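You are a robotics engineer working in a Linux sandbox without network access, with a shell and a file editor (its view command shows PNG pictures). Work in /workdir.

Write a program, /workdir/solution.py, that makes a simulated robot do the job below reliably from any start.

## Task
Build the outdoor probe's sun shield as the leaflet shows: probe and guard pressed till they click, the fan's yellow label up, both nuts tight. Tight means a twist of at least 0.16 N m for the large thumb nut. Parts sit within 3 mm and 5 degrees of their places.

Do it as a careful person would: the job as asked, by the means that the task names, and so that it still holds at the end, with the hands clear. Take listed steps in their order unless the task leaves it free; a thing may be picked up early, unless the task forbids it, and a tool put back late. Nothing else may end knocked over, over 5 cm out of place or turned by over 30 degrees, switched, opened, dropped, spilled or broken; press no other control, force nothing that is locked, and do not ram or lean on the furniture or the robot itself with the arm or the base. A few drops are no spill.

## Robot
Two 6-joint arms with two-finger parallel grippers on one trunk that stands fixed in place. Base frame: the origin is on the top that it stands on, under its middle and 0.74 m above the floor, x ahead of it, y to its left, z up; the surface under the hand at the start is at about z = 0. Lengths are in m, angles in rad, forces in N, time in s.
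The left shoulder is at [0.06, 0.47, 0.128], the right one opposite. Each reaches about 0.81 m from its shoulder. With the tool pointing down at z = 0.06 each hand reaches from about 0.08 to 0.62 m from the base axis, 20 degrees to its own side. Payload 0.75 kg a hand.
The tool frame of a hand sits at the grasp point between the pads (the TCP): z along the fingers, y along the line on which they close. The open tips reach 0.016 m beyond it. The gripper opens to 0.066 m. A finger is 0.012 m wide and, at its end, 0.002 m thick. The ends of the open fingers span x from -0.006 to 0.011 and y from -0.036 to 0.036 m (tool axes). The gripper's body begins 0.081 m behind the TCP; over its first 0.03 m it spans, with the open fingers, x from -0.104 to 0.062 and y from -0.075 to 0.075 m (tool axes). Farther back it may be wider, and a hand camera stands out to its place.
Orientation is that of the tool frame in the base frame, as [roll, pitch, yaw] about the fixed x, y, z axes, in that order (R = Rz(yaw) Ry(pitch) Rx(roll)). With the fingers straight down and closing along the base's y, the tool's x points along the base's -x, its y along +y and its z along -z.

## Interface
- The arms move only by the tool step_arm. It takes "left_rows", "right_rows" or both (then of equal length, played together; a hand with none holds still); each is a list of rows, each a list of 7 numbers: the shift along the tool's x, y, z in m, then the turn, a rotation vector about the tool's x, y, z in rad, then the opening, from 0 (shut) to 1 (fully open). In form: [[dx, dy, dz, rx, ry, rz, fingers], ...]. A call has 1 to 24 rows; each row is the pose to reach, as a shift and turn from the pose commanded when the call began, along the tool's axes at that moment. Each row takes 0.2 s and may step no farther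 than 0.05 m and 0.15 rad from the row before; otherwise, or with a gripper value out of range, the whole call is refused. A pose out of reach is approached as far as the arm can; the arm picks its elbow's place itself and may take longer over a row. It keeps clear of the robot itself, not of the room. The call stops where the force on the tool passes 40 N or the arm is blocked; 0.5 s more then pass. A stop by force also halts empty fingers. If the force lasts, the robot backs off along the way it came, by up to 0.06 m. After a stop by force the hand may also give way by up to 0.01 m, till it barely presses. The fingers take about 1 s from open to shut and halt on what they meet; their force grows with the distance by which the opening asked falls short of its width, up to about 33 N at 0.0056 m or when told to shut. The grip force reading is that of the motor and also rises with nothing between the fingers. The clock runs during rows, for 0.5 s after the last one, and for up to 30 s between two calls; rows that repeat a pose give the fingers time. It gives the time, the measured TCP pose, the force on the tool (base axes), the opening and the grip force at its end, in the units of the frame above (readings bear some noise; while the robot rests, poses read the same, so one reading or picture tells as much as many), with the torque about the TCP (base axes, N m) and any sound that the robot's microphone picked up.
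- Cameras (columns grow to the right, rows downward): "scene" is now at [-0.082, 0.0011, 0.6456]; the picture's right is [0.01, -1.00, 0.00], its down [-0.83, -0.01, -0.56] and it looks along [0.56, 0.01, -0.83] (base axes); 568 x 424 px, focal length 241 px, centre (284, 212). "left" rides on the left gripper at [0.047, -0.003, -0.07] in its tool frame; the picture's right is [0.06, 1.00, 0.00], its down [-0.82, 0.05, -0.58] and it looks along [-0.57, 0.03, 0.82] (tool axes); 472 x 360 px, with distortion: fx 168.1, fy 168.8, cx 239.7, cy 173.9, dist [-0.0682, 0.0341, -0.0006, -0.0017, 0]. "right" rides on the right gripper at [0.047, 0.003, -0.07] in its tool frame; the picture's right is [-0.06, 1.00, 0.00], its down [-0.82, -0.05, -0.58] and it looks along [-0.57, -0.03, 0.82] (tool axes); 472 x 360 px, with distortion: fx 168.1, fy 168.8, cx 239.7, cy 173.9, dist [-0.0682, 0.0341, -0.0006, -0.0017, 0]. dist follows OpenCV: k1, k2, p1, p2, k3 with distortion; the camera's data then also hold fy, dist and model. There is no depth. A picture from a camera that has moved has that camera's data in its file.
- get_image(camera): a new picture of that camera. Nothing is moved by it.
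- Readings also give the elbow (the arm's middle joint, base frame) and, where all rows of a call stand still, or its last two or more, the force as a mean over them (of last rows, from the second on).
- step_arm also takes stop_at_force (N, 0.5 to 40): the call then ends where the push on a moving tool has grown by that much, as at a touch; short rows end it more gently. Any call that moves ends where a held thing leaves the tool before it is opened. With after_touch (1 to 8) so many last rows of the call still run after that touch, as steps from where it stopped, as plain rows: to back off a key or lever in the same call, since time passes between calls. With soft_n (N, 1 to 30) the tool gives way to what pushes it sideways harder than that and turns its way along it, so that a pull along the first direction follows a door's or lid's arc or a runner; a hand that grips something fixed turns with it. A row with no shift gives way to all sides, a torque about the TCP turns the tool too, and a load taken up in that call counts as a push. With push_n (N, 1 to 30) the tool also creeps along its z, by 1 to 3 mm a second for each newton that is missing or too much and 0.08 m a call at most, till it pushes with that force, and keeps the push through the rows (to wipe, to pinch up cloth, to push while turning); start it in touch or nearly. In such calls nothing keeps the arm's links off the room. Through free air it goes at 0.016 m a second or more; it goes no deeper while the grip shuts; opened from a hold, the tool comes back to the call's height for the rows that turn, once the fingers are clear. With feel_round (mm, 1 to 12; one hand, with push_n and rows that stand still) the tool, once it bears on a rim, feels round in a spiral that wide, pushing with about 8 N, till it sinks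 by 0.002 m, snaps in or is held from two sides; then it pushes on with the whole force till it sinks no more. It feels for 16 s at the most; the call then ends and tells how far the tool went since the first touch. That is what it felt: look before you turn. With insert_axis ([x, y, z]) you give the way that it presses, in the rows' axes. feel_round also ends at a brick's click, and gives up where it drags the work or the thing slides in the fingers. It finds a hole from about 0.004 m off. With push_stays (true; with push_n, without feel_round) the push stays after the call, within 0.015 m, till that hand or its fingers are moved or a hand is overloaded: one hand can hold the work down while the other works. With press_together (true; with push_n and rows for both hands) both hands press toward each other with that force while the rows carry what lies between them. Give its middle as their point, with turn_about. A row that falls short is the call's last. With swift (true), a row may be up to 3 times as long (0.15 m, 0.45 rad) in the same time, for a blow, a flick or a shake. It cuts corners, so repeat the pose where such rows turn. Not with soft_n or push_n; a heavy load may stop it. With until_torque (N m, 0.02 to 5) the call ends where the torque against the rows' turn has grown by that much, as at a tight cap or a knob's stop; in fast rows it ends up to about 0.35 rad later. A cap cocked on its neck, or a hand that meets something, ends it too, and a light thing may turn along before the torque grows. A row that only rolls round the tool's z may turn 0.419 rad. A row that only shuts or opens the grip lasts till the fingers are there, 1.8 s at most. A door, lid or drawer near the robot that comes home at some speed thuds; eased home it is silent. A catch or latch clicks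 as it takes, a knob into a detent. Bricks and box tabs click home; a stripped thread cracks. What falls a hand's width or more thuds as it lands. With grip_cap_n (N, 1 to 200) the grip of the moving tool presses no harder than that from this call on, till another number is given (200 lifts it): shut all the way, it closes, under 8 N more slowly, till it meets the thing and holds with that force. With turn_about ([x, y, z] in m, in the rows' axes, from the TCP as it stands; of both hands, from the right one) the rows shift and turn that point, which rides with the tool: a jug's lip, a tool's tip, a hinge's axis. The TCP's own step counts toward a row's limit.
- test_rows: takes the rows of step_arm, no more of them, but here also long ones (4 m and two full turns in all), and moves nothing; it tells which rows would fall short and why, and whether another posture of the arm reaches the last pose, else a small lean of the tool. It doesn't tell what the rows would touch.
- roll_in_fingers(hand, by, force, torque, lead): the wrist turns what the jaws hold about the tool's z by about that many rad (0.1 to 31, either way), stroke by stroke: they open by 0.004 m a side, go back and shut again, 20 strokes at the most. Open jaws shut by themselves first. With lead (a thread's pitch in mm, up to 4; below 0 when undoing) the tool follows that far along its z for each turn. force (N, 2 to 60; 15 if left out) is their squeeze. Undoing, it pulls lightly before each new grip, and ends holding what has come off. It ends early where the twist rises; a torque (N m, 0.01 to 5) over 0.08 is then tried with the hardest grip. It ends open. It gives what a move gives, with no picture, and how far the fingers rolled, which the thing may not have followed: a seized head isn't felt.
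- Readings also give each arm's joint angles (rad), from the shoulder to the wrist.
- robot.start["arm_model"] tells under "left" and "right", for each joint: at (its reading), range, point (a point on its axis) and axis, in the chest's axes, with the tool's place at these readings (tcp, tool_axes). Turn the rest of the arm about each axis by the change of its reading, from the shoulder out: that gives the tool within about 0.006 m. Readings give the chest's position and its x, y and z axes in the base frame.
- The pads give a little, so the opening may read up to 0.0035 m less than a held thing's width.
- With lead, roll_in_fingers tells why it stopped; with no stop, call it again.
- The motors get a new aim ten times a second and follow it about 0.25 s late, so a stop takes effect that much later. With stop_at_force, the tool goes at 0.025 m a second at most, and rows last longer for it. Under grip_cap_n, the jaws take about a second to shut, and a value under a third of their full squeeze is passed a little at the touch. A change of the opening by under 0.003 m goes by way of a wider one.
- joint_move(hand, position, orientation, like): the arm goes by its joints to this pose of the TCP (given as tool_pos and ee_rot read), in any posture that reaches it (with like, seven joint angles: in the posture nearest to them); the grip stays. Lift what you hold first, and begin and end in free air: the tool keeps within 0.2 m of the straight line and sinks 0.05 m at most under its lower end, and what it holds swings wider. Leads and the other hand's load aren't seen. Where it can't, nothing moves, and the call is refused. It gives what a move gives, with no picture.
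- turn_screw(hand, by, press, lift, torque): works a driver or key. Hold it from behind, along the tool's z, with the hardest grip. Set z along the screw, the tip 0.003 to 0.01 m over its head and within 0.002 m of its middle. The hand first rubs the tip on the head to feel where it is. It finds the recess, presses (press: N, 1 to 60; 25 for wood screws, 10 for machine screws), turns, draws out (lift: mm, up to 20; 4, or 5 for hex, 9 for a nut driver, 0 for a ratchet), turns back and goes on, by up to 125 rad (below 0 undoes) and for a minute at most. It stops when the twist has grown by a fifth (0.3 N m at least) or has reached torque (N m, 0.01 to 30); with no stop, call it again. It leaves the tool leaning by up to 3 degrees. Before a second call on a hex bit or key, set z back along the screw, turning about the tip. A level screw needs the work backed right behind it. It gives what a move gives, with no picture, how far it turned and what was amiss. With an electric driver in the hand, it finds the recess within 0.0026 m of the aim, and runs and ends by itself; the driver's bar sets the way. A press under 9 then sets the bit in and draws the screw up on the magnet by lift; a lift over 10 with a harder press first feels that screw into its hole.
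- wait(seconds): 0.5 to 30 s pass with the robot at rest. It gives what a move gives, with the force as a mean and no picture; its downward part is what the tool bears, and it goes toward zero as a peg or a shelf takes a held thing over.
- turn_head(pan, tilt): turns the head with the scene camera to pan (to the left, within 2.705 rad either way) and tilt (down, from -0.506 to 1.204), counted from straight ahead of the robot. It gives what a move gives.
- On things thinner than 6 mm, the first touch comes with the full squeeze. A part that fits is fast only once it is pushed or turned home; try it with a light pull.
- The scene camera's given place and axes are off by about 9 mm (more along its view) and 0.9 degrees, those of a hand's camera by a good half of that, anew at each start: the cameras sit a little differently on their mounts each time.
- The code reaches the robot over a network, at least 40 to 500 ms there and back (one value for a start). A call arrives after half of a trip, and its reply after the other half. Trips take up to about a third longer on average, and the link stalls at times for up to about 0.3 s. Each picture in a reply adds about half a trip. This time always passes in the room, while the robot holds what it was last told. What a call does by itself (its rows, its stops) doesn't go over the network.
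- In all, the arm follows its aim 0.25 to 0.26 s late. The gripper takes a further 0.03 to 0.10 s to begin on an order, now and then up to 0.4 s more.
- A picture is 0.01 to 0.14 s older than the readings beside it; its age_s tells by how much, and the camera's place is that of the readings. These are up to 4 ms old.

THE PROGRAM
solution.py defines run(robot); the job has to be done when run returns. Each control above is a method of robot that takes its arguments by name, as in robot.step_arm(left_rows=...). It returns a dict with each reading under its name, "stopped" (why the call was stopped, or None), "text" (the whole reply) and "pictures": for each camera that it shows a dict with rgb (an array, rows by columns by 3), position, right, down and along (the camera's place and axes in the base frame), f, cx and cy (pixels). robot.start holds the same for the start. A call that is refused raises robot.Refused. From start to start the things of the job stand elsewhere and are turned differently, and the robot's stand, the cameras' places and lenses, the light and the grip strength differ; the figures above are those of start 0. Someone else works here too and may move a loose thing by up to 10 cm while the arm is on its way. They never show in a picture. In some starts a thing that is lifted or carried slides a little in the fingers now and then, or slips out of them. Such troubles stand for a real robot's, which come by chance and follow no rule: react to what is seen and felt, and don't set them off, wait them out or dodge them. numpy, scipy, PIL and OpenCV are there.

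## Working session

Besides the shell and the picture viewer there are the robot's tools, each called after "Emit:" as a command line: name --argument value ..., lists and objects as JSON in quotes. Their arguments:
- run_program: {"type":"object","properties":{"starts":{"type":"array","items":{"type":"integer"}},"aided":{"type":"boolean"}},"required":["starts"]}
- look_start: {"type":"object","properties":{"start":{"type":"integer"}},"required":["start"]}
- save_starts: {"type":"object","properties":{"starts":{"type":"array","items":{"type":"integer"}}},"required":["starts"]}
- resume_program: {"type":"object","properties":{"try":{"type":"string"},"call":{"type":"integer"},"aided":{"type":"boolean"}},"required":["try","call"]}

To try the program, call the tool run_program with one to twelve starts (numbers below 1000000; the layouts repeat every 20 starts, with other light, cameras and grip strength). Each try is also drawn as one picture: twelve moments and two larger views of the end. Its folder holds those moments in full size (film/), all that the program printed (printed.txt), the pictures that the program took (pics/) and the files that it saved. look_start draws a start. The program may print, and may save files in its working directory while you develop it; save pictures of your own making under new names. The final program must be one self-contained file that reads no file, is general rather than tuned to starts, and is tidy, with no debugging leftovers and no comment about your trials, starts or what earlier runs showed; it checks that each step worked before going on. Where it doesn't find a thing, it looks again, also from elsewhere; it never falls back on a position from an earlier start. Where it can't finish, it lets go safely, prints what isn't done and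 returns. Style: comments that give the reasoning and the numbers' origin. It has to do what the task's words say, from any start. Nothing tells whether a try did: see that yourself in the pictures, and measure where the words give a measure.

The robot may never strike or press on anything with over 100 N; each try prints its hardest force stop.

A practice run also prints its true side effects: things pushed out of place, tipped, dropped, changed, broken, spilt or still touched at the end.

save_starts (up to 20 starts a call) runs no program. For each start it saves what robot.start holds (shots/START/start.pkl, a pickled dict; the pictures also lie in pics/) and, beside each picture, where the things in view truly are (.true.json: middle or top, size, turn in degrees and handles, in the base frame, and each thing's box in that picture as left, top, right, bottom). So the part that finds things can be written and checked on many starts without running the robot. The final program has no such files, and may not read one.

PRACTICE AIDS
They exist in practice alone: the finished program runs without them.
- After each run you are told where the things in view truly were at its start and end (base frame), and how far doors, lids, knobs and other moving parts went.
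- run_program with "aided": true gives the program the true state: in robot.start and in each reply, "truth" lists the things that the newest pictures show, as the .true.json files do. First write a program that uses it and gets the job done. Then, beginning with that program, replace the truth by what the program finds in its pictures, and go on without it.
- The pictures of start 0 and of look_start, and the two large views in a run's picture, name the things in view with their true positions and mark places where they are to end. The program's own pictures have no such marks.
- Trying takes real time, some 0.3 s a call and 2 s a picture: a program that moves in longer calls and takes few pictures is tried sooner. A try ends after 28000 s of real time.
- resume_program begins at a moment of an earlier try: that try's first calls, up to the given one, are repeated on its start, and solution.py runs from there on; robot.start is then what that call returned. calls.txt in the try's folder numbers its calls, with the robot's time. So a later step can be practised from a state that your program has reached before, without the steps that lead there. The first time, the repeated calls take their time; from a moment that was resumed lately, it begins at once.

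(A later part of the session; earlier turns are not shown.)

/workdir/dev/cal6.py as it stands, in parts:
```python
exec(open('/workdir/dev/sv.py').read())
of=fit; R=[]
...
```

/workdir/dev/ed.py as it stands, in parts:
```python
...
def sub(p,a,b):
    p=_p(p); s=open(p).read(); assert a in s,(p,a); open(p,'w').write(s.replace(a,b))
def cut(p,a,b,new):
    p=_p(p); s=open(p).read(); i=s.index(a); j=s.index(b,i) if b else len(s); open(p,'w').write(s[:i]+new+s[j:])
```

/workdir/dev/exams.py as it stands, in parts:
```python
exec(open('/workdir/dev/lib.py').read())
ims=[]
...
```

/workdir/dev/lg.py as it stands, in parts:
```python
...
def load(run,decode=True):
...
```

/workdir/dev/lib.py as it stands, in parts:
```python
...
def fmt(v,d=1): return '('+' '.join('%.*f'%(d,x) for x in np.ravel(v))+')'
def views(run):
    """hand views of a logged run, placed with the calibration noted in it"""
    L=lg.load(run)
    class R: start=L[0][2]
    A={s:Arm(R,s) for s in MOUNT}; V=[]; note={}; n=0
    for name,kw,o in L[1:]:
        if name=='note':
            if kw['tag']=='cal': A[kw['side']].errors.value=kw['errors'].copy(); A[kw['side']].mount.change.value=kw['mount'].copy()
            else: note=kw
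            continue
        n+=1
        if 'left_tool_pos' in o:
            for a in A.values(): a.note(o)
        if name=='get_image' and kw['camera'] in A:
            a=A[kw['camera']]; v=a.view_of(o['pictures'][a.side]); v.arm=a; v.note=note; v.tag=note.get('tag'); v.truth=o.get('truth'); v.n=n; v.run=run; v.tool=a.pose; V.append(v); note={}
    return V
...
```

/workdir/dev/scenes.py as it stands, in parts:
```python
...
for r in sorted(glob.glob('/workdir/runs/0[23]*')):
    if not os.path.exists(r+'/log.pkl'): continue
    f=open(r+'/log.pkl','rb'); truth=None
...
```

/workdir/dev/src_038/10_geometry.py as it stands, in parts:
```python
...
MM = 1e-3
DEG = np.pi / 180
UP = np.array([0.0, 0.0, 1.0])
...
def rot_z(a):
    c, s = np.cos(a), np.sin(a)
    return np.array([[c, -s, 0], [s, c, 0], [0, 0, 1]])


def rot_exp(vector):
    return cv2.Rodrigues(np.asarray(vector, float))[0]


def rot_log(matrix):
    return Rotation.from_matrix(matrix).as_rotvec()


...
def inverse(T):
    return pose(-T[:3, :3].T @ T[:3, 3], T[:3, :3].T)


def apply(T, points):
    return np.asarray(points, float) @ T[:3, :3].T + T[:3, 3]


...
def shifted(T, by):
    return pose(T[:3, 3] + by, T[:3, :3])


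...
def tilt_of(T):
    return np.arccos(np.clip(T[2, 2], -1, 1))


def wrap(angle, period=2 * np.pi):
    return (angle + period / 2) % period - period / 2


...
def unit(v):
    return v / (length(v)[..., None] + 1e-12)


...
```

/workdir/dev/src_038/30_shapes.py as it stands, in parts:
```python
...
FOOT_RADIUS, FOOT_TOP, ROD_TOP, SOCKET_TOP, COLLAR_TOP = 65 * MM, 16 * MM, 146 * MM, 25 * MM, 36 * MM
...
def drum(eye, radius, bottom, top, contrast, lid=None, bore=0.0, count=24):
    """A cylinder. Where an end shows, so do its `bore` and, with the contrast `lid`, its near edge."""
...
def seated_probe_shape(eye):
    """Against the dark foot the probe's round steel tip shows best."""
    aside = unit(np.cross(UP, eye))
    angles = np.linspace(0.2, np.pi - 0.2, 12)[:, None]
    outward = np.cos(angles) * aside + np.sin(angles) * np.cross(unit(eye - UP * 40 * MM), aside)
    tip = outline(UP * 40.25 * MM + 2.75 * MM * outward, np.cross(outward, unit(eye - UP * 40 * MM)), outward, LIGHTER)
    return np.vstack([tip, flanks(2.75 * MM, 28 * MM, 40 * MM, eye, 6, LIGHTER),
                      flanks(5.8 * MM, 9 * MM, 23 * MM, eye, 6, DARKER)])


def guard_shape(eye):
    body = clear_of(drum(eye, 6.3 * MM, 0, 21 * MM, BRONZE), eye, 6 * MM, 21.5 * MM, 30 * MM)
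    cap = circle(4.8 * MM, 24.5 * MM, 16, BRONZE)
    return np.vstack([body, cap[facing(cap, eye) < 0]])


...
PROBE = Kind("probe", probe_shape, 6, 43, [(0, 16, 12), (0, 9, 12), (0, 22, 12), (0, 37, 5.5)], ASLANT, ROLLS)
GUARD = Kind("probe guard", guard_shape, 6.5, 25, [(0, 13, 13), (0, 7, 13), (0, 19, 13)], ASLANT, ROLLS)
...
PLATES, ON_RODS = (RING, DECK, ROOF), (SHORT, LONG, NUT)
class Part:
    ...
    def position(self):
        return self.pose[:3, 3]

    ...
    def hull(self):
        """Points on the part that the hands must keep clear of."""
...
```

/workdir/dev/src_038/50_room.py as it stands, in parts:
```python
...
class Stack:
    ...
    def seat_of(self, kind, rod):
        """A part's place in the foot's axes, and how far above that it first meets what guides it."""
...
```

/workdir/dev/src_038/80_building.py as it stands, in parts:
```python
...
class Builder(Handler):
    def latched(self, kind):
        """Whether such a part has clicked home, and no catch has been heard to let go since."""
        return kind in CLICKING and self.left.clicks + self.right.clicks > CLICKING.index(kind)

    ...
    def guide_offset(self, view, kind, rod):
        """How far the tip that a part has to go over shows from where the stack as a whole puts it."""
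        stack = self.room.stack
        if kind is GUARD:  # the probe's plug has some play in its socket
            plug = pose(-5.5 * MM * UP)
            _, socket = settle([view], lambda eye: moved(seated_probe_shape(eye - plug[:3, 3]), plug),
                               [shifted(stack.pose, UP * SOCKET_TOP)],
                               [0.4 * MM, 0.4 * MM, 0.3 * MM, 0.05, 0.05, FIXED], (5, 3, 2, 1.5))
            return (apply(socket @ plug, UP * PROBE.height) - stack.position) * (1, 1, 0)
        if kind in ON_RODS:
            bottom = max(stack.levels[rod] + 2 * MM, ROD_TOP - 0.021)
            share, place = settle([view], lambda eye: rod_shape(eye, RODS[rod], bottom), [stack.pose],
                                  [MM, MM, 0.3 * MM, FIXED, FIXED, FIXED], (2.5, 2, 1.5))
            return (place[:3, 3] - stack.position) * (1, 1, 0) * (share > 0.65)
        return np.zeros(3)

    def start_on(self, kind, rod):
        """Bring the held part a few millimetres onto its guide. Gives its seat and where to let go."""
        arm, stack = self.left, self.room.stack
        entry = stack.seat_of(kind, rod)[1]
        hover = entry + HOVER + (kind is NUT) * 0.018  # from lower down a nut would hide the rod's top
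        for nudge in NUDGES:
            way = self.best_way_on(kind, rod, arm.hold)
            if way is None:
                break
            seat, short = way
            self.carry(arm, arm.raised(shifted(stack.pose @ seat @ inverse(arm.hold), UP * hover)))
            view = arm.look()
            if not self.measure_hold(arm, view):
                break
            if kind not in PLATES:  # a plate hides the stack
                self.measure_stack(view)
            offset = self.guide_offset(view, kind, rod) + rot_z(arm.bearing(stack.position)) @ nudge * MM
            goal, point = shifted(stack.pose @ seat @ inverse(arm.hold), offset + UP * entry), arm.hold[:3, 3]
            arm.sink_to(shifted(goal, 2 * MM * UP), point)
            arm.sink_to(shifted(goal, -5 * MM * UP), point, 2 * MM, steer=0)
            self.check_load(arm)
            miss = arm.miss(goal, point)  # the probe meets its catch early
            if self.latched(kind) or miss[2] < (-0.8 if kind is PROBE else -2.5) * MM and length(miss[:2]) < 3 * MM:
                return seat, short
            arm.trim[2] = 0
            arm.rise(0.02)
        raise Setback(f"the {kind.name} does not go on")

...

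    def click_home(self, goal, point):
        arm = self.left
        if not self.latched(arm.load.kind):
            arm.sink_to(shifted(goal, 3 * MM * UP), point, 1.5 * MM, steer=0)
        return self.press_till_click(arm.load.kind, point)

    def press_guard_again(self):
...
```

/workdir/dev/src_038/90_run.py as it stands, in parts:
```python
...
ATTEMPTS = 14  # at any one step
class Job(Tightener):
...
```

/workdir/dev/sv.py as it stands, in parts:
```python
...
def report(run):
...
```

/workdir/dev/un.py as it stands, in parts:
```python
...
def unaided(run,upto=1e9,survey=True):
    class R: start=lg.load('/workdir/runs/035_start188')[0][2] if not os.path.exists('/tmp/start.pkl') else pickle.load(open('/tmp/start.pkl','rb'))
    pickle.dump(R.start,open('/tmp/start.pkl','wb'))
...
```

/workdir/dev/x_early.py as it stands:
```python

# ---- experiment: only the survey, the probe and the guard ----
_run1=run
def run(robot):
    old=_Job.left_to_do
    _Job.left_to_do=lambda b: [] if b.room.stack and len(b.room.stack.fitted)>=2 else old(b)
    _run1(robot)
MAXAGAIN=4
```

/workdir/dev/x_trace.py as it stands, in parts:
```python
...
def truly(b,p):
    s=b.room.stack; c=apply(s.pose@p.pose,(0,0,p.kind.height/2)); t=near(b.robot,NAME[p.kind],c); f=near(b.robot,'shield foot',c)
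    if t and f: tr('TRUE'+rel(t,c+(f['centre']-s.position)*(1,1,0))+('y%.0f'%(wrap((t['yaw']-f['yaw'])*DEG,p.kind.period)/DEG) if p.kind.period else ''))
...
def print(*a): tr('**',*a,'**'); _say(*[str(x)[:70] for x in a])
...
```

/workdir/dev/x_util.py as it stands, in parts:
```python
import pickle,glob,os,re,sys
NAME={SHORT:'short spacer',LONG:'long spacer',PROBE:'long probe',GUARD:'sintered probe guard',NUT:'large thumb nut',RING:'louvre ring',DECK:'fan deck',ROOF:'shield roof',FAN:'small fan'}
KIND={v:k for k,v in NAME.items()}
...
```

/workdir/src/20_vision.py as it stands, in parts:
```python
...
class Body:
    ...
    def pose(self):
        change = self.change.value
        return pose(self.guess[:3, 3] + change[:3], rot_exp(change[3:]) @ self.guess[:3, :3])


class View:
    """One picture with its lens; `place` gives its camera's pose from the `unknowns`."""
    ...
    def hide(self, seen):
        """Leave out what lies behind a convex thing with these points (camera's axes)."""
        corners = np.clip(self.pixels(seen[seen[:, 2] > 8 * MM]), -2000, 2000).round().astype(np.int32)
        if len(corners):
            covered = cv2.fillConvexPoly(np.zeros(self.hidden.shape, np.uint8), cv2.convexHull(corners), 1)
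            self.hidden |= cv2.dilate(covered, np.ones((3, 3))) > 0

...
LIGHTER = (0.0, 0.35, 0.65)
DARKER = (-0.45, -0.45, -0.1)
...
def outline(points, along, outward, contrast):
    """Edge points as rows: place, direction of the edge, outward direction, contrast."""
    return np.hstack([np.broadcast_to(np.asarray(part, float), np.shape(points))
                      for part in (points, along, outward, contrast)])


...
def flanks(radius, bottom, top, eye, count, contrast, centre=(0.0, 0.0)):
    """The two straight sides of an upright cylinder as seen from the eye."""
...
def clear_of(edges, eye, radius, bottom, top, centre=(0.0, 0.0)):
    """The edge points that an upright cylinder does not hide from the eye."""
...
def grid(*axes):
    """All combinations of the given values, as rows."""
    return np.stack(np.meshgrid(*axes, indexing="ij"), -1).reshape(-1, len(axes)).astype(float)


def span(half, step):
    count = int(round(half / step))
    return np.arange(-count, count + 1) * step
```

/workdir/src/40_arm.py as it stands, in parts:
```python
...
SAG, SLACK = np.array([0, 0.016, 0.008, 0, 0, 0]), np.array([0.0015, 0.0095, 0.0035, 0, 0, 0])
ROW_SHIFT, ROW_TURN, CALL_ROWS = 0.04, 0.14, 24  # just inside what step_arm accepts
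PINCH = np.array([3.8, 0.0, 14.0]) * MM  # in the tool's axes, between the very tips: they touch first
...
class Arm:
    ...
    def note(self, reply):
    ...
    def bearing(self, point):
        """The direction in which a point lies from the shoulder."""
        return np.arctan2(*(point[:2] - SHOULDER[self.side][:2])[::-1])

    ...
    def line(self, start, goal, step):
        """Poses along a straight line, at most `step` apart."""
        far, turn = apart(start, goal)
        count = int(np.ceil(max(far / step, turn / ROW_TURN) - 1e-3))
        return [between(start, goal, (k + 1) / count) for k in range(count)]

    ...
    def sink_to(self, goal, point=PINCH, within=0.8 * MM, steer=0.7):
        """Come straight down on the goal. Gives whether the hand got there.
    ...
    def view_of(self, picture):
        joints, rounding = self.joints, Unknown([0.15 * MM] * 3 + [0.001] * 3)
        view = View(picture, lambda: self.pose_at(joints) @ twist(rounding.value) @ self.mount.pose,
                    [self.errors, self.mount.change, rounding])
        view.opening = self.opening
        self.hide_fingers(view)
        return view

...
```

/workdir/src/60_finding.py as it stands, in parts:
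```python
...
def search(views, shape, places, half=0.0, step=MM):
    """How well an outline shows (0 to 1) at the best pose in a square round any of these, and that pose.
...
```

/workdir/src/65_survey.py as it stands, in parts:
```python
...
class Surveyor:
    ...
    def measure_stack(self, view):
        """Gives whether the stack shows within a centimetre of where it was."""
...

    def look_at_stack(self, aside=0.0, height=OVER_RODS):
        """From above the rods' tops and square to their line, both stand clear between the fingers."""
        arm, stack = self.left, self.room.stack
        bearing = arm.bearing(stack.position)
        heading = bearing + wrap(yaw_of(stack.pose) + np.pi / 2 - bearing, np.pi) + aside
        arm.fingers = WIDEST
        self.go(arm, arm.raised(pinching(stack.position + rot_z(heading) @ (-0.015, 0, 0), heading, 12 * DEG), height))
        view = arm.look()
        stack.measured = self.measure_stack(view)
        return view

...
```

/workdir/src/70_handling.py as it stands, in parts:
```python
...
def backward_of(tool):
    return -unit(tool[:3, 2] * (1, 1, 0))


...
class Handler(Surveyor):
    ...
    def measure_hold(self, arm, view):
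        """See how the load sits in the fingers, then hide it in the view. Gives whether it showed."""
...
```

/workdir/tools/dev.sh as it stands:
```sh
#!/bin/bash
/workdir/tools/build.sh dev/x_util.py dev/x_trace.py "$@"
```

View /workdir/v/a.png

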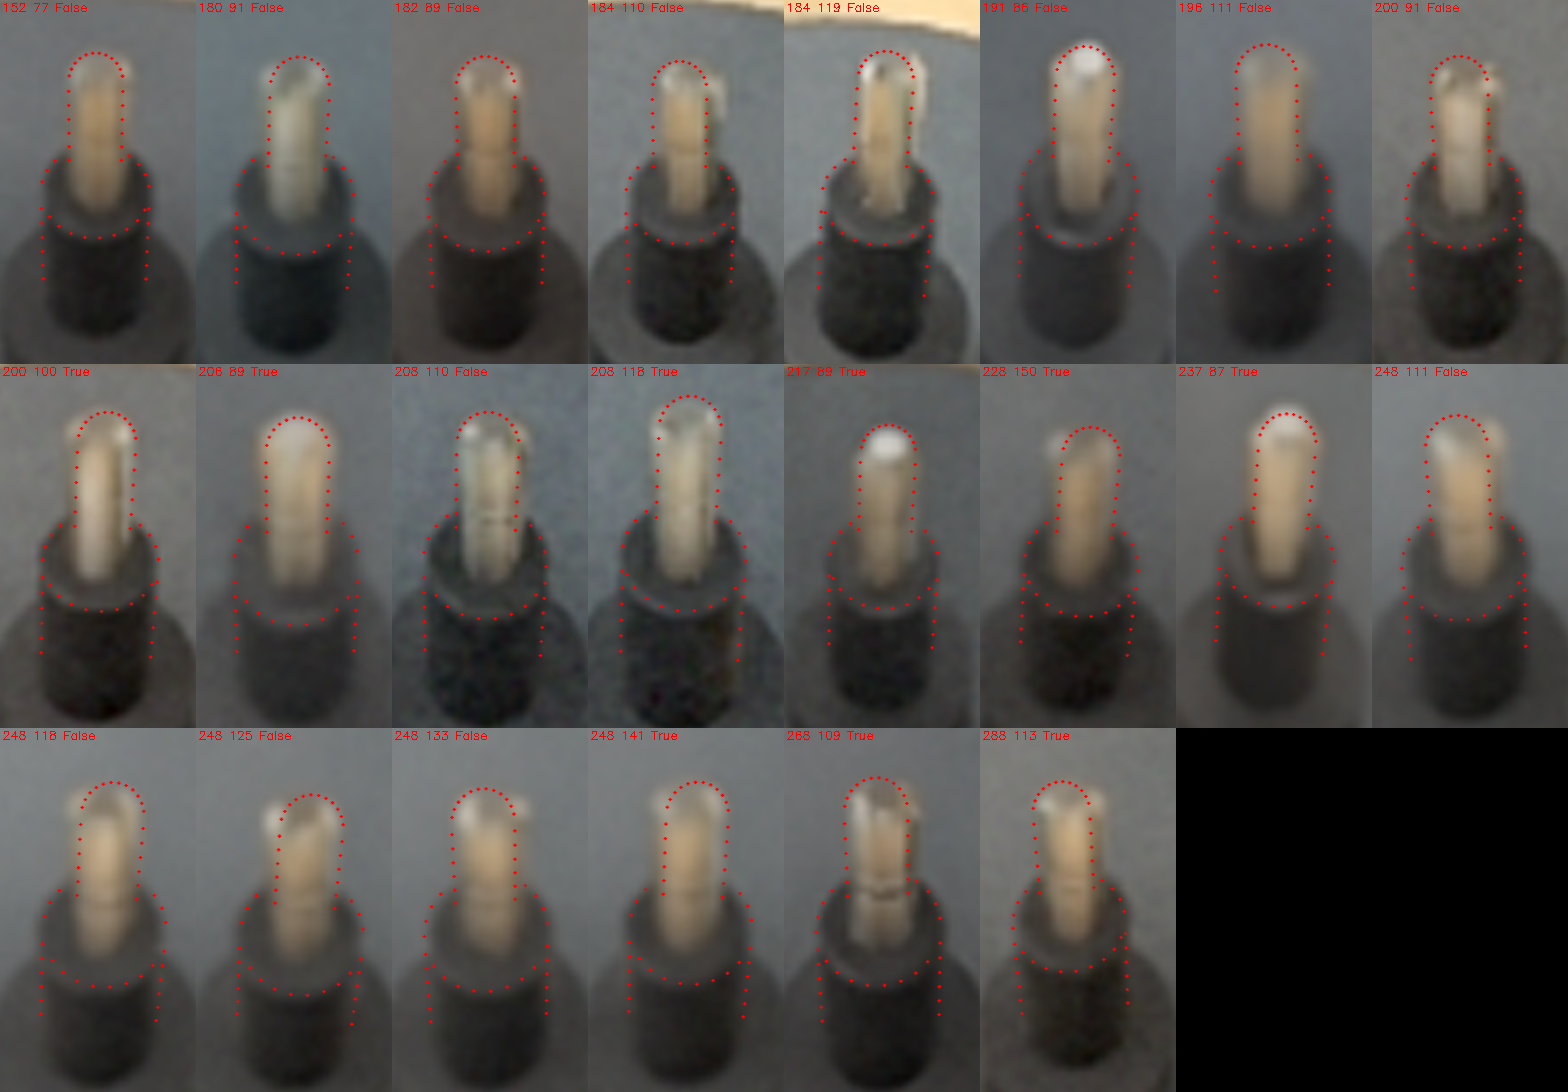

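```bash
cd /workdir; cat > /tmp/a.py <<'EOF'
exec(open('dev/lib.py').read())
D=pickle.load(open('/tmp/tips.pkl','rb')); ims=[]
class R: start=pickle.load(open('/tmp/start.pkl','rb'))
b=Job(R)
def mk(rt,rb,rs,top,sh):
  def shape2(eye):
    c=UP*(top-rt)*MM; aside=unit(np.cross(UP,eye)); angles=np.linspace(0,np.pi,12)[:,None]
    outward=np.cos(angles)*aside+np.sin(angles)*np.cross(unit(eye-c),aside)
    tip=outline(c+rt*MM*outward,np.cross(outward,unit(eye-c)),outward,LIGHTER)
    body=clear_of(drum(eye,rb*MM,6*MM,sh*MM,DARKER,lid=LIGHTER),eye,3.5*MM,25*MM,43*MM)
    return np.vstack([tip,flanks(rs*MM,30*MM,38*MM,eye,4,LIGHTER),body])
  return shape2
S=[]
for d in D:
    v=View(d,lambda d=d:d['P'],[]); v.hidden=d['hidden'].copy(); v.hide(Part(GUARD,inverse(d['mount'])@d['hold']).hull())
    s=b.room.stack; s.pose=d['stack']; s.fitted=[]; s.fitted=[Part(PROBE,s.seat_of(PROBE,0)[0])]; b.measure_stack(v)
    T={t['name']:t for t in d['truth'] or []}; S.append((v,s.position.copy(),T['long probe']['tilt'],rot_z(-np.arctan2(*(s.position-d['P'][:3,3])[1::-1]))))
print(s.seat_of(PROBE,0),s.seat_of(GUARD,0))
plug=pose(-5.5*MM*UP)
def ev(*p):
    sh=mk(*p); O=[]
    for v,pos,T,Rz in S[::2]:
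        c=np.zeros(3)
        for h,st in ((6,2),(1,.5)):
            G=c+grid(span(h*DEG,st*DEG),span(h*DEG,st*DEG),[0])
            sc,pl=search([v],sh,[pose(pos+UP*SOCKET_TOP,rot_exp(t))@plug for t in G]); c=rot_log(pl[:3,:3])
        O.append((sc,tilt_of(pl)/DEG-T,*(Rz@(apply(pl,UP*.043)-pos))[:2]*1e3))
    O=np.array(O); print(p,'score %.3f'%O[:,0].mean(),'tilt err %.2f +- %.2f'%(O[:,1].mean(),O[:,1].std()),'along %.2f+-%.2f side %.2f+-%.2f'%(O[:,2].mean(),O[:,2].std(),O[:,3].mean(),O[:,3].std()),flush=True)
for p in [(2.75,5.8,2.75,43,24.3),(3.3,5.8,2.75,43,24.3),(3.3,5.5,2.75,43,24.3),(3.6,5.5,2.75,43,24.3),(3.3,5.5,3.1,43,24.3),(3.3,5.5,2.75,42.3,24.3),(3.3,5.5,2.75,43.7,24.3),(3.3,5.5,2.75,43,24.9),(3.3,5.5,2.75,43,23.7)]: ev(*p)
EOF
time OMP_NUM_THREADS=1 python /tmp/a.py &
cat > /tmp/b.py <<'EOF'
exec(open('dev/lib.py').read())
for r in sorted(glob.glob('runs/03[2-9]_*')):
    if not os.path.exists(r+'/log.pkl'): continue
    L=lg.load('./'+r,False)
    class R: start=L[0][2]
    b=Job(R); a=b.left; note={}; st=None; line=''
    for name,kw,o in L[1:]:
        if name=='note':
            if kw['tag']=='cal':
                if kw['side']=='left': a.errors.value=kw['errors'].copy(); a.mount.change.value=kw['mount'].copy()
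            else: note=kw
            continue
        if 'left_tool_pos' in o: a.note(o)
        if name=='get_image' and kw['camera']=='left' and note.get('stack') is not None and note['done']<=2:
            p=o['pictures']['left']; v=a.view_of(dict(p,rgb=cv2.imdecode(p['rgb'],1))); s=b.room.stack
            if note['tag']=='start_on' and note['done']<2:
                s.pose=note['stack']; s.fitted=[]; k=(PROBE,GUARD)[note['done']]
                if k is GUARD: s.fitted=[Part(PROBE,s.seat_of(PROBE,0)[0])]
                a.hold=note['hold']; a.load=Part(k,np.eye(4)); a.goal=a.pose; b.measure_hold(a,v); b.measure_stack(v); st=k; line=[]
                Rz=rot_z(-a.bearing(s.position)); grip=apply(a.hold,UP*apply(inverse(a.hold),PINCH)[2]); seatz=s.seat_of(k,0)[0][2,3]; head=wrap(np.arctan2(*a.pose[1::-1,2])-a.bearing(s.position),2*np.pi)/DEG
                ax=(Rz@(a.pose@a.hold)[:3,2])[:2]/DEG; gh=apply(inverse(a.hold),PINCH)[2]*1e3
            elif st:
                T={t['name']:t for t in o['truth'] or []}; t=T.get('long probe'); f=T.get('shield foot')
                if t and f and note['tag']=='look_at_stack': print(r[-3:],st.name[-5:],'hd%.0f g%.0f'%(head,gh),fmt(ax,0),' '.join(line[-8:-1]),'|',fmt((Rz@np.subtract(t['centre'],f['centre']))[:2]*1e3),'T%s'%t['tilt'])
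                st=None
        elif st and name=='step_arm':
            m=Rz@(apply(a.pose,grip)-s.position); line.append('%.1f,%.1f,%.0f'%(m[0]*1e3,m[1]*1e3,((a.pose@a.hold)[2,3]-seatz)*1e3)+'*'*('snap' in (o.get('heard') or '')))
EOF
OMP_NUM_THREADS=1 python /tmp/b.py > /tmp/b.txt; wait; sort -k2,2 -s /tmp/b.txt
```

```text
(array([[  1.0,  -0.0,   0.0,   0.0],
       [  0.0,   1.0,   0.0,   0.0],
       [  0.0,   0.0,   1.0,   0.0],
       [  0.0,   0.0,   0.0,   1.0]]), 0.0055) (array([[  1.0,  -0.0,   0.0,   0.0],
       [  0.0,   1.0,   0.0,   0.0],
       [  0.0,   0.0,   1.0,   0.0],
       [  0.0,   0.0,   0.0,   1.0]]), 0.0185)
(2.75, 5.8, 2.75, 43, 24.3) score 0.373 tilt err -0.18 +- 0.99 along -0.66+-0.85 side 0.19+-0.86
(3.3, 5.8, 2.75, 43, 24.3) score 0.382 tilt err -0.52 +- 1.01 along -0.56+-0.85 side 0.17+-0.61
(3.3, 5.5, 2.75, 43, 24.3) score 0.378 tilt err -0.35 +- 1.07 along -0.72+-0.99 side 0.06+-0.53
(3.6, 5.5, 2.75, 43, 24.3) score 0.380 tilt err -0.31 +- 0.96 along -0.73+-0.97 side 0.12+-0.52
(3.3, 5.5, 3.1, 43, 24.3) score 0.373 tilt err -0.41 +- 1.08 along -0.67+-0.97 side 0.07+-0.54
(3.3, 5.5, 2.75, 42.3, 24.3) score 0.364 tilt err -0.20 +- 1.31 along -0.31+-1.20 side 0.11+-0.71
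(3.3, 5.5, 2.75, 43.7, 24.3) score 0.389 tilt err 0.06 +- 0.67 along -1.21+-0.83 side 0.08+-0.57
(3.3, 5.5, 2.75, 43, 24.9) score 0.362 tilt err 0.08 +- 1.11 along -1.01+-1.17 side 0.04+-0.61
(3.3, 5.5, 2.75, 43, 23.7) score 0.389 tilt err -0.53 +- 1.03 along -0.53+-0.88 side 0.13+-0.56
180 guard hd50 g13 (-0 -0) -0.8,-0.2,12 -0.3,-0.2,7 -0.0,-0.1,3 -0.9,-0.5,1* -0.8,-0.5,1 -1.7,-0.7,1 -1.8,-0.9,106 | (0.0 0.0) T1
181 guard hd53 g13 (1 1) -0.3,0.6,9 -0.3,0.6,5 -0.4,0.5,3 -0.5,0.4,1* -0.4,0.3,1 -0.2,0.5,1 0.3,0.3,105 | (-0.7 -0.7) T1
182 guard hd50 g11 (-0 -0) -1.9,-0.5,13 -0.4,-0.4,8 -0.2,-0.2,2 -1.0,-1.1,1* -1.2,-1.1,1 -1.0,-0.7,2 -1.4,-0.4,108 | (0.0 0.0) T2
183 guard hd-47 g12 (2 -2) -2.0,0.8,14 -1.2,-0.2,7 -0.2,-0.1,4 -1.2,0.5,0* -1.1,0.7,0 -1.1,0.7,0 -1.8,0.3,105 | (-0.8 0.6) T3
184 guard hd75 g12 (-1 -1) 1.1,-0.1,12 0.8,0.1,6 0.7,0.2,4 -0.1,-0.9,1* -0.3,-1.1,1 -0.7,-2.1,1 -1.3,-2.0,105 | (0.0 0.0) T0
185 guard hd50 g10 (1 2) -0.5,-0.8,14 0.0,-1.0,6 -0.3,-0.4,3 -0.7,-1.0,1* -0.7,-1.0,0 -1.0,-1.3,0 -0.8,-0.8,108 | (-0.7 -0.8) T3
186 guard hd-35 g10 (2 -2) -0.8,-0.1,13 0.5,-0.1,6 0.6,-0.1,4 -1.0,0.1,1* -1.0,0.2,1 -1.0,0.3,1 -0.6,-1.0,111 | (-0.9 0.5) T3
187 guard hd43 g11 (1 1) 1.0,0.1,8 1.1,0.2,6 1.6,0.1,4 -0.3,-0.1,1* -0.3,-0.1,1 -0.1,-1.2,0 -1.4,0.4,108 | (-0.6 -0.8) T0
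195 guard hd29 g11 (-1 -0) -0.8,0.1,12 -0.3,-0.0,8 0.5,-0.2,4 -0.7,-0.3,1* -1.0,-0.3,1 -1.0,-0.2,1 -1.6,-0.3,107 | (0.0 0.0) T1
197 guard hd-46 g12 (0 -0) 0.0,-1.0,13 0.5,-0.6,6 0.2,-0.7,3 -0.1,0.2,1* -0.3,0.1,1 -0.0,0.3,1 -2.3,0.9,108 | (0.0 0.0) T1
188 guard hd42 g12 (2 2) -0.7,-0.6,14 -0.3,-0.9,7 -0.4,-0.7,3 -1.6,-1.4,0* -1.8,-1.4,1 -1.6,-2.1,1 -3.2,-1.1,107 | (-0.7 -0.7) T2
189 guard hd51 g9 (1 1) -0.5,-0.5,8 -0.6,-0.5,4 -0.1,-0.1,3 -0.7,-0.1,1* -0.6,0.0,1 -1.2,-0.1,1 -0.2,-0.8,111 | (0.0 0.0) T2
190 guard hd49 g11 (2 2) -1.5,-0.7,13 -0.3,-0.8,7 0.1,-0.7,3 -0.9,-1.1,1* -1.2,-1.1,1 -1.1,-0.8,1 -1.5,-2.4,107 | (-0.7 -0.7) T3
191 guard hd0 g13 (-0 0) -2.4,-0.4,13 -0.3,-0.4,6 0.3,-0.3,3 -0.6,-0.0,1* -0.8,-0.0,1 -0.8,0.3,1 -2.4,-0.8,107 | (0.0 0.0) T1
192 guard hd46 g12 (0 1) -0.5,-0.5,15 0.7,-0.3,8 0.6,-0.0,3 -0.4,0.6,0* -0.3,0.5,0 -0.1,0.6,1 0.4,-0.6,108 | (0.0 0.0) T1
193 guard hd-58 g12 (0 -1) -0.8,-0.0,13 -0.5,0.3,6 -0.3,0.8,3 -0.6,0.5,1* -0.6,0.5,1 -0.5,0.6,1 -1.2,1.0,106 | (0.0 0.0) T1
194 guard hd50 g10 (2 2) -0.3,0.6,14 0.8,0.2,6 0.5,0.6,4 -0.5,-0.4,0* -0.8,-0.6,1 -0.5,-0.0,1 -1.6,-1.8,109 | (-0.6 -0.8) T2
196 guard hd38 g11 (-0 -0) -1.4,-1.2,13 0.1,-0.7,6 0.7,-0.7,3 0.2,0.2,1* 0.2,0.3,1 -0.2,-0.1,1 -0.6,0.7,109 | (0.0 0.0) T0
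198 guard hd-38 g12 (2 -1) -0.0,-0.1,13 0.3,-0.0,7 0.2,-0.0,3 -0.8,-0.1,0* -1.0,-0.0,0 -0.9,-0.0,0 -0.4,0.7,106 | (-0.7 -0.7) T2
199 guard hd40 g12 (2 2) -0.8,-0.5,14 0.3,-0.6,6 0.2,-0.8,2 -0.7,-0.5,1* -0.6,-0.5,1 -0.6,-0.3,1 -1.2,-0.1,108 | (-0.7 -0.7) T2
200 guard hd50 g12 (-0 -1) -1.3,0.1,14 -0.7,0.4,6 -0.5,0.4,3 -0.8,0.1,1* -0.8,0.1,1 -0.7,0.5,1 -2.1,-0.0,107 | (0.0 0.0) T1
206 guard hd-34 g11 (2 -2) -1.4,0.3,13 -0.3,0.4,7 -0.3,0.3,3 -1.7,0.2,0* -1.8,0.4,0 -1.3,0.5,1 -2.0,0.6,110 | (-0.9 0.5) T4
208 guard hd43 g12 (-0 0) -1.3,0.9,15 -1.3,0.6,5 -0.4,-0.1,4 -1.0,-0.5,0* -1.1,-0.4,0 -0.4,-0.4,1 -1.4,0.1,107 | (-0.7 -0.7) T2
217 guard hd-47 g12 (1 -1) -2.2,1.2,14 -0.7,1.0,6 -0.4,0.3,2 -0.5,0.3,1* -0.7,0.3,1 -0.6,0.3,1 -1.3,-0.5,108 | (0.0 0.0) T2
228 guard hd43 g12 (1 1) -1.2,-1.8,14 -0.3,-1.5,7 0.5,-0.9,3 -0.8,-0.6,0* -0.9,-0.3,0 -0.7,-0.1,1 -0.6,-0.2,108 | (-0.7 -0.7) T3
237 guard hd-47 g11 (1 -1) -0.8,-0.5,13 -0.1,-0.4,7 0.2,-0.6,3 -0.2,0.1,1* -0.3,-0.1,1 -0.3,-0.0,1 -0.2,0.6,107 | (0.0 0.0) T1
248 guard hd42 g12 (0 0) -0.6,-1.7,13 -0.3,-1.5,6 -0.5,-1.3,3 -1.3,-0.4,1* -1.5,-0.3,1 -1.5,-0.3,1 -1.3,-0.9,107 | (-0.7 -0.7) T1
268 guard hd42 g11 (1 2) 0.1,-0.9,13 0.5,-1.2,7 0.1,-1.0,3 -0.8,-1.1,1* -0.8,-1.0,1 -0.5,-0.3,1 -1.4,-0.4,108 | (-0.7 -0.7) T2
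288 guard hd43 g11 (2 2) -3.6,-1.1,13 -2.3,-0.6,5 -0.5,-0.5,4 -2.0,-0.4,1* -2.0,-0.2,1 -1.7,-0.3,1 -3.2,-0.2,107 | (-0.7 -0.7) T3
180 probe hd51 g14 (1 1) 0.3,0.5,5 0.2,0.4,3 0.3,0.5,2 0.1,0.5,-0* 0.1,0.5,0 -0.2,0.3,-0 -0.3,-0.3,129 | (-0.6 -0.8) T3
181 probe hd52 g14 (-1 0) -0.2,0.7,5 0.1,0.9,3 -0.2,0.9,1 -0.2,0.9,-0* -0.2,0.7,-0 -1.1,0.5,-1 -0.4,1.2,127 | (0.0 0.0) T0
182 probe hd51 g15 (0 1) -0.1,-0.1,7 0.1,0.1,5 0.1,0.1,1 0.1,0.1,0* 0.0,-0.0,0 -0.5,-0.2,0 0.7,-1.1,131 | (-0.6 -0.8) T3
183 probe hd-47 g14 (2 -1) 0.1,0.0,6 0.3,-0.0,4 0.1,0.0,2 0.0,-0.2,1* 0.0,-0.2,1 0.1,-0.3,1 -0.1,0.6,129 | (-0.8 0.6) T3
184 probe hd63 g15 (0 1) 0.1,1.1,5 -0.1,0.9,3 -0.1,0.9,3 0.0,1.1,0* 0.0,1.2,0 -0.6,0.9,0 -0.1,0.9,127 | (0.0 0.0) T3
185 probe hd50 g15 (1 1) -0.1,0.4,8 0.2,0.1,5 0.3,0.4,1 0.3,0.3,0* 0.3,0.3,0 0.5,0.3,1 -0.0,-0.1,128 | (0.0 0.0) T2
186 probe hd-34 g15 (0 -1) 0.1,-0.3,7 0.1,-0.4,5 0.1,-0.3,1 0.1,-0.4,1* 0.3,-0.3,1 0.3,-0.4,1 0.8,0.1,130 | (-1.8 0.9) T3
187 probe hd43 g15 (0 0) 0.2,0.2,5 0.1,0.1,3 0.1,0.1,3 0.2,0.1,1* 0.2,0.1,0 0.1,-0.1,0 1.1,-0.7,129 | (-0.6 -0.8) T1
195 probe hd29 g15 (-0 0) 0.6,0.1,5 0.6,-0.2,4 0.4,-0.1,3 0.5,-0.3,-0* 0.4,-0.2,-0 0.5,-0.1,-0 0.3,-0.9,127 | (0.0 0.0) T1
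197 probe hd-46 g14 (-0 0) 0.3,-0.4,8 0.3,-0.3,6 0.2,-0.4,4 0.6,-0.1,1* 0.4,-0.1,1 0.4,0.1,1 0.6,1.3,128 | (0.0 0.0) T1
188 probe hd42 g15 (0 1) -1.1,1.4,8 0.1,0.5,5 0.2,0.2,1 -0.1,0.3,-0* -0.1,0.5,-0 0.5,0.8,-0 -0.2,0.3,129 | (-0.7 -0.7) T1
189 probe hd52 g13 (-1 -0) 0.9,1.3,4 0.9,1.2,3 0.8,1.2,2 0.9,1.3,0* 0.9,1.3,0 1.2,0.9,0 3.0,0.0,131 | (-0.7 -0.8) T5
190 probe hd49 g14 (0 1) -0.2,-0.2,5 -0.3,-0.1,3 -0.3,-0.3,2 -0.1,-0.2,-0* -0.1,0.2,0 -0.1,0.6,0 -1.6,0.5,128 | (-0.7 -0.7) T3
191 probe hd0 g15 (-0 -0) 0.3,-0.1,8 0.3,0.2,5 0.5,-0.0,1 0.4,0.0,1* 0.4,-0.0,1 0.4,-0.1,1 -1.3,0.6,130 | (0.0 0.0) T1
192 probe hd45 g14 (0 1) -0.1,0.1,6 -0.2,0.3,4 -0.1,0.1,3 -0.1,0.1,1* -0.0,0.0,1 0.2,0.1,1 -2.6,0.0,130 | (-0.7 -0.7) T5
193 probe hd-58 g13 (3 -4) 1.1,-1.9,5 1.2,-1.8,3 1.2,-1.8,3 1.4,-1.8,-0* 1.4,-1.8,-0 2.3,-0.9,-0 1.8,-0.7,129 | (0.0 0.0) T1
194 probe hd51 g13 (1 -0) 0.2,0.9,5 0.2,0.8,3 0.1,0.5,1 0.3,0.5,-1* 0.3,0.9,-1 -0.2,0.6,-1 -0.7,1.3,131 | (0.0 0.0) T1
196 probe hd38 g14 (0 0) -0.8,-0.6,10 -0.4,-0.8,8 0.1,0.5,5 0.2,0.4,1* 0.2,0.3,1 -0.4,-0.0,1 -0.1,-0.8,132 | (-0.6 -0.8) T3
198 probe hd-39 g15 (-0 0) 0.1,-0.5,6 0.5,-0.5,4 0.3,-0.5,3 0.1,-0.5,-0* 0.2,-0.5,-0 0.1,-0.4,-0 0.4,1.5,128 | (0.0 0.0) T1
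199 probe hd40 g15 (1 0) 0.1,0.3,6 0.3,0.5,4 0.0,0.4,3 0.2,0.6,0* 0.3,0.6,0 0.3,0.8,0 -0.4,1.1,129 | (-0.7 -0.7) T1
200 probe hd51 g12 (1 2) -0.0,0.6,5 0.2,0.4,3 0.2,0.4,3 0.0,0.6,0* 0.1,0.7,0 -0.1,0.5,0 -0.7,-0.7,132 | (-0.6 -0.8) T4
205 probe hd49 g12 (2 1) 1.5,1.0,4 2.0,1.0,2 1.9,1.7,2 0.6,1.4,-2* 0.6,1.4,-2 -0.1,0.8,-2 0.4,1.7,132 | (0.0 0.0) T1
206 probe hd-34 g13 (0 -0) 0.8,-0.4,2 0.8,-0.5,2 0.8,-0.6,1 0.8,-0.6,-1* 0.7,-0.3,-1 0.6,0.1,-1 0.1,-0.7,133 | (0.0 0.0) T2
208 probe hd42 g16 (0 1) 0.5,0.1,5 0.3,0.2,3 0.1,0.3,2 0.2,0.3,-0* 0.1,0.5,-0 0.5,0.9,-0 -2.2,0.8,127 | (-0.7 -0.7) T1
217 probe hd-47 g15 (1 -1) -0.1,-0.2,5 -0.1,-0.1,3 0.2,-0.1,2 0.2,-0.3,-1* 0.2,-0.3,-0 0.3,-0.4,-0 -0.0,-0.8,126 | (-0.8 0.7) T4
228 probe hd42 g16 (1 1) 0.6,0.2,5 0.5,0.2,3 0.4,0.2,2 0.6,0.3,-0* 0.6,0.3,-0 1.4,0.5,-0 0.7,0.7,129 | (-0.7 -0.7) T3
237 probe hd-47 g14 (-0 1) -1.4,0.2,7 0.2,-0.3,5 0.2,-0.3,3 0.2,-0.2,0* 0.1,-0.2,0 0.2,0.1,0 -1.8,-0.0,127 | (0.0 0.0) T1
248 probe hd43 g13 (2 2) -0.2,-0.0,8 -0.2,-0.3,5 -0.1,0.0,2 -0.2,0.1,1* -0.2,0.2,1 1.0,0.3,2 -0.3,-0.0,132 | (-1.4 -1.5) T3
268 probe hd43 g11 (2 2) -0.2,-0.2,6 -0.1,-0.2,4 -0.3,-0.3,3 0.1,-0.3,0* 0.1,-0.1,0 0.3,0.2,1 -0.8,0.1,132 | (-0.7 -0.7) T3
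288 probe hd42 g16 (-0 0) -0.2,0.5,5 0.1,0.5,3 0.1,0.4,3 -0.0,0.3,0* 0.0,0.4,0 0.3,0.6,1 -0.3,0.1,128 | (-0.7 -0.7) T3
real	0m42.978s
user	0m39.786s
sys	0m2.612s
```

```bash
cd /workdir; cat > /tmp/e.py <<'EOF'
exec(open('dev/ed.py').read())
cut('30','''    """Against the dark foot the probe's round steel tip''','''

def guard_shape''','''    """Against the dark foot the probe's steel stem and the knob on it show light."""
    knob, aside = UP * 40.4 * MM, unit(np.cross(UP, eye))
    angles = np.linspace(0, np.pi, 12)[:, None]
    outward = np.cos(angles) * aside + np.sin(angles) * np.cross(unit(eye - knob), aside)
    tip = outline(knob + 3.3 * MM * outward, np.cross(outward, unit(eye - knob)), outward, LIGHTER)
    body = clear_of(drum(eye, 5.6 * MM, 6 * MM, 24.3 * MM, DARKER, lid=LIGHTER), eye, 3.5 * MM, 25 * MM, 43 * MM)
    return np.vstack([tip, flanks(2.75 * MM, 30 * MM, 38 * MM, eye, 4, LIGHTER), body])
''')
cut('80','''            plug = pose(-5.5 * MM * UP)
''','''        if kind in ON_RODS:
            bottom''','''            leans = [pose(stack.position + UP * SOCKET_TOP, rot_exp(lean)) @ pose(-5.5 * MM * UP)
                     for lean in grid(span(6, 0.75), span(6, 0.75), [0]) * DEG]
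            probe = search([view], seated_probe_shape, leans)[1]
            return (apply(probe, UP * PROBE.height) - stack.position) * (1, 1, 0)
''')
sub('80','''    def click_home(self, goal, point):
        arm = self.left
        if not self.latched(arm.load.kind):
            arm.sink_to(shifted(goal, 3 * MM * UP), point, 1.5 * MM, steer=0)
''','''    def click_home(self, goal, point):
        """Pressing draws the part a millimetre toward the hand, which would tilt the probe; so aim beyond."""
        arm = self.left
        if not self.latched(arm.load.kind):
            arm.sink_to(shifted(goal, 3 * MM * UP - MM * backward_of(goal)), point, 1.5 * MM, steer=0)
''')
EOF
python /tmp/e.py; cat dev/ed.py; diff -r src dev/src_038 | grep -A14 "30_shapes\|80_build" | head -70; grep -n "^def unit" -A4 src/10*; 
cat >> dev/x_early.py <<'EOF'
MAXAGAIN=1; ATTEMPTS=4
EOF
tools/dev.sh dev/x_early.py
cat > /tmp/a.py <<'EOF'
exec(open('dev/sv.py').read())
for r in ('039_start205','031_start157'):
    b=report(r)[0]; print(fmt(b.left.errors.value*1e3,0),fmt(b.left.mount.change.value*1e3,0))
EOF
OMP_NUM_THREADS=1 python /tmp/a.py
```

```text
import glob
def _p(p): return p if '/' in p else glob.glob('/workdir/src/%s_*.py'%p)[0]
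def sub(p,a,b):
    p=_p(p); s=open(p).read(); assert a in s,(p,a); open(p,'w').write(s.replace(a,b))
def cut(p,a,b,new):
    p=_p(p); s=open(p).read(); i=s.index(a); j=s.index(b,i) if b else len(s); open(p,'w').write(s[:i]+new+s[j:])
diff -r src/30_shapes.py dev/src_038/30_shapes.py
51,57c51,57
<     """Against the dark foot the probe's steel stem and the knob on it show light."""
<     knob, aside = UP * 40.4 * MM, unit(np.cross(UP, eye))
<     angles = np.linspace(0, np.pi, 12)[:, None]
<     outward = np.cos(angles) * aside + np.sin(angles) * np.cross(unit(eye - knob), aside)
<     tip = outline(knob + 3.3 * MM * outward, np.cross(outward, unit(eye - knob)), outward, LIGHTER)
<     body = clear_of(drum(eye, 5.6 * MM, 6 * MM, 24.3 * MM, DARKER, lid=LIGHTER), eye, 3.5 * MM, 25 * MM, 43 * MM)
<     return np.vstack([tip, flanks(2.75 * MM, 30 * MM, 38 * MM, eye, 4, LIGHTER), body])
---
>     """Against the dark foot the probe's round steel tip shows best."""
>     aside = unit(np.cross(UP, eye))
>     angles = np.linspace(0.2, np.pi - 0.2, 12)[:, None]
>     outward = np.cos(angles) * aside + np.sin(angles) * np.cross(unit(eye - UP * 40 * MM), aside)
>     tip = outline(UP * 40.25 * MM + 2.75 * MM * outward, np.cross(outward, unit(eye - UP * 40 * MM)), outward, LIGHTER)
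--
diff -r src/80_building.py dev/src_038/80_building.py
61,64c61,65
<             leans = [pose(stack.position + UP * SOCKET_TOP, rot_exp(lean)) @ pose(-5.5 * MM * UP)
<                      for lean in grid(span(6, 0.75), span(6, 0.75), [0]) * DEG]
<             probe = search([view], seated_probe_shape, leans)[1]
<             return (apply(probe, UP * PROBE.height) - stack.position) * (1, 1, 0)
---
>             plug = pose(-5.5 * MM * UP)
>             _, socket = settle([view], lambda eye: moved(seated_probe_shape(eye - plug[:3, 3]), plug),
>                                [shifted(stack.pose, UP * SOCKET_TOP)],
>                                [0.4 * MM, 0.4 * MM, 0.3 * MM, 0.05, 0.05, FIXED], (5, 3, 2, 1.5))
>             return (apply(socket @ plug, UP * PROBE.height) - stack.position) * (1, 1, 0)
109d109
<         """Pressing draws the part a millimetre toward the hand, which would tilt the probe; so aim beyond."""
112c112
96:def unit(v):
97-    return v / (length(v)[..., None] + 1e-12)
98-
99-
100-def hand_rotation(heading, lean=0.0):
2549 solution.py
205 22s 15 19 2 err 2.1 yaw 4 fan low long spacer 0.80 false probe 0.55 (285 -124) [] []
(-3 -9 4 1 -12 24 2 -2 0 4 5 -0) (6 6 11 3 3 -0)
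157 30s 18 19 2 err 4.2 yaw 7 fan low thumb nut 0.67 false probe 0.50 (31 361) [] [('thumb nut', 23), ('thumb nut', 21)]
(-24 -5 4 123 -1 20 0 -4 1 8 4 -4) (2 6 -4 7 -7 3)
```

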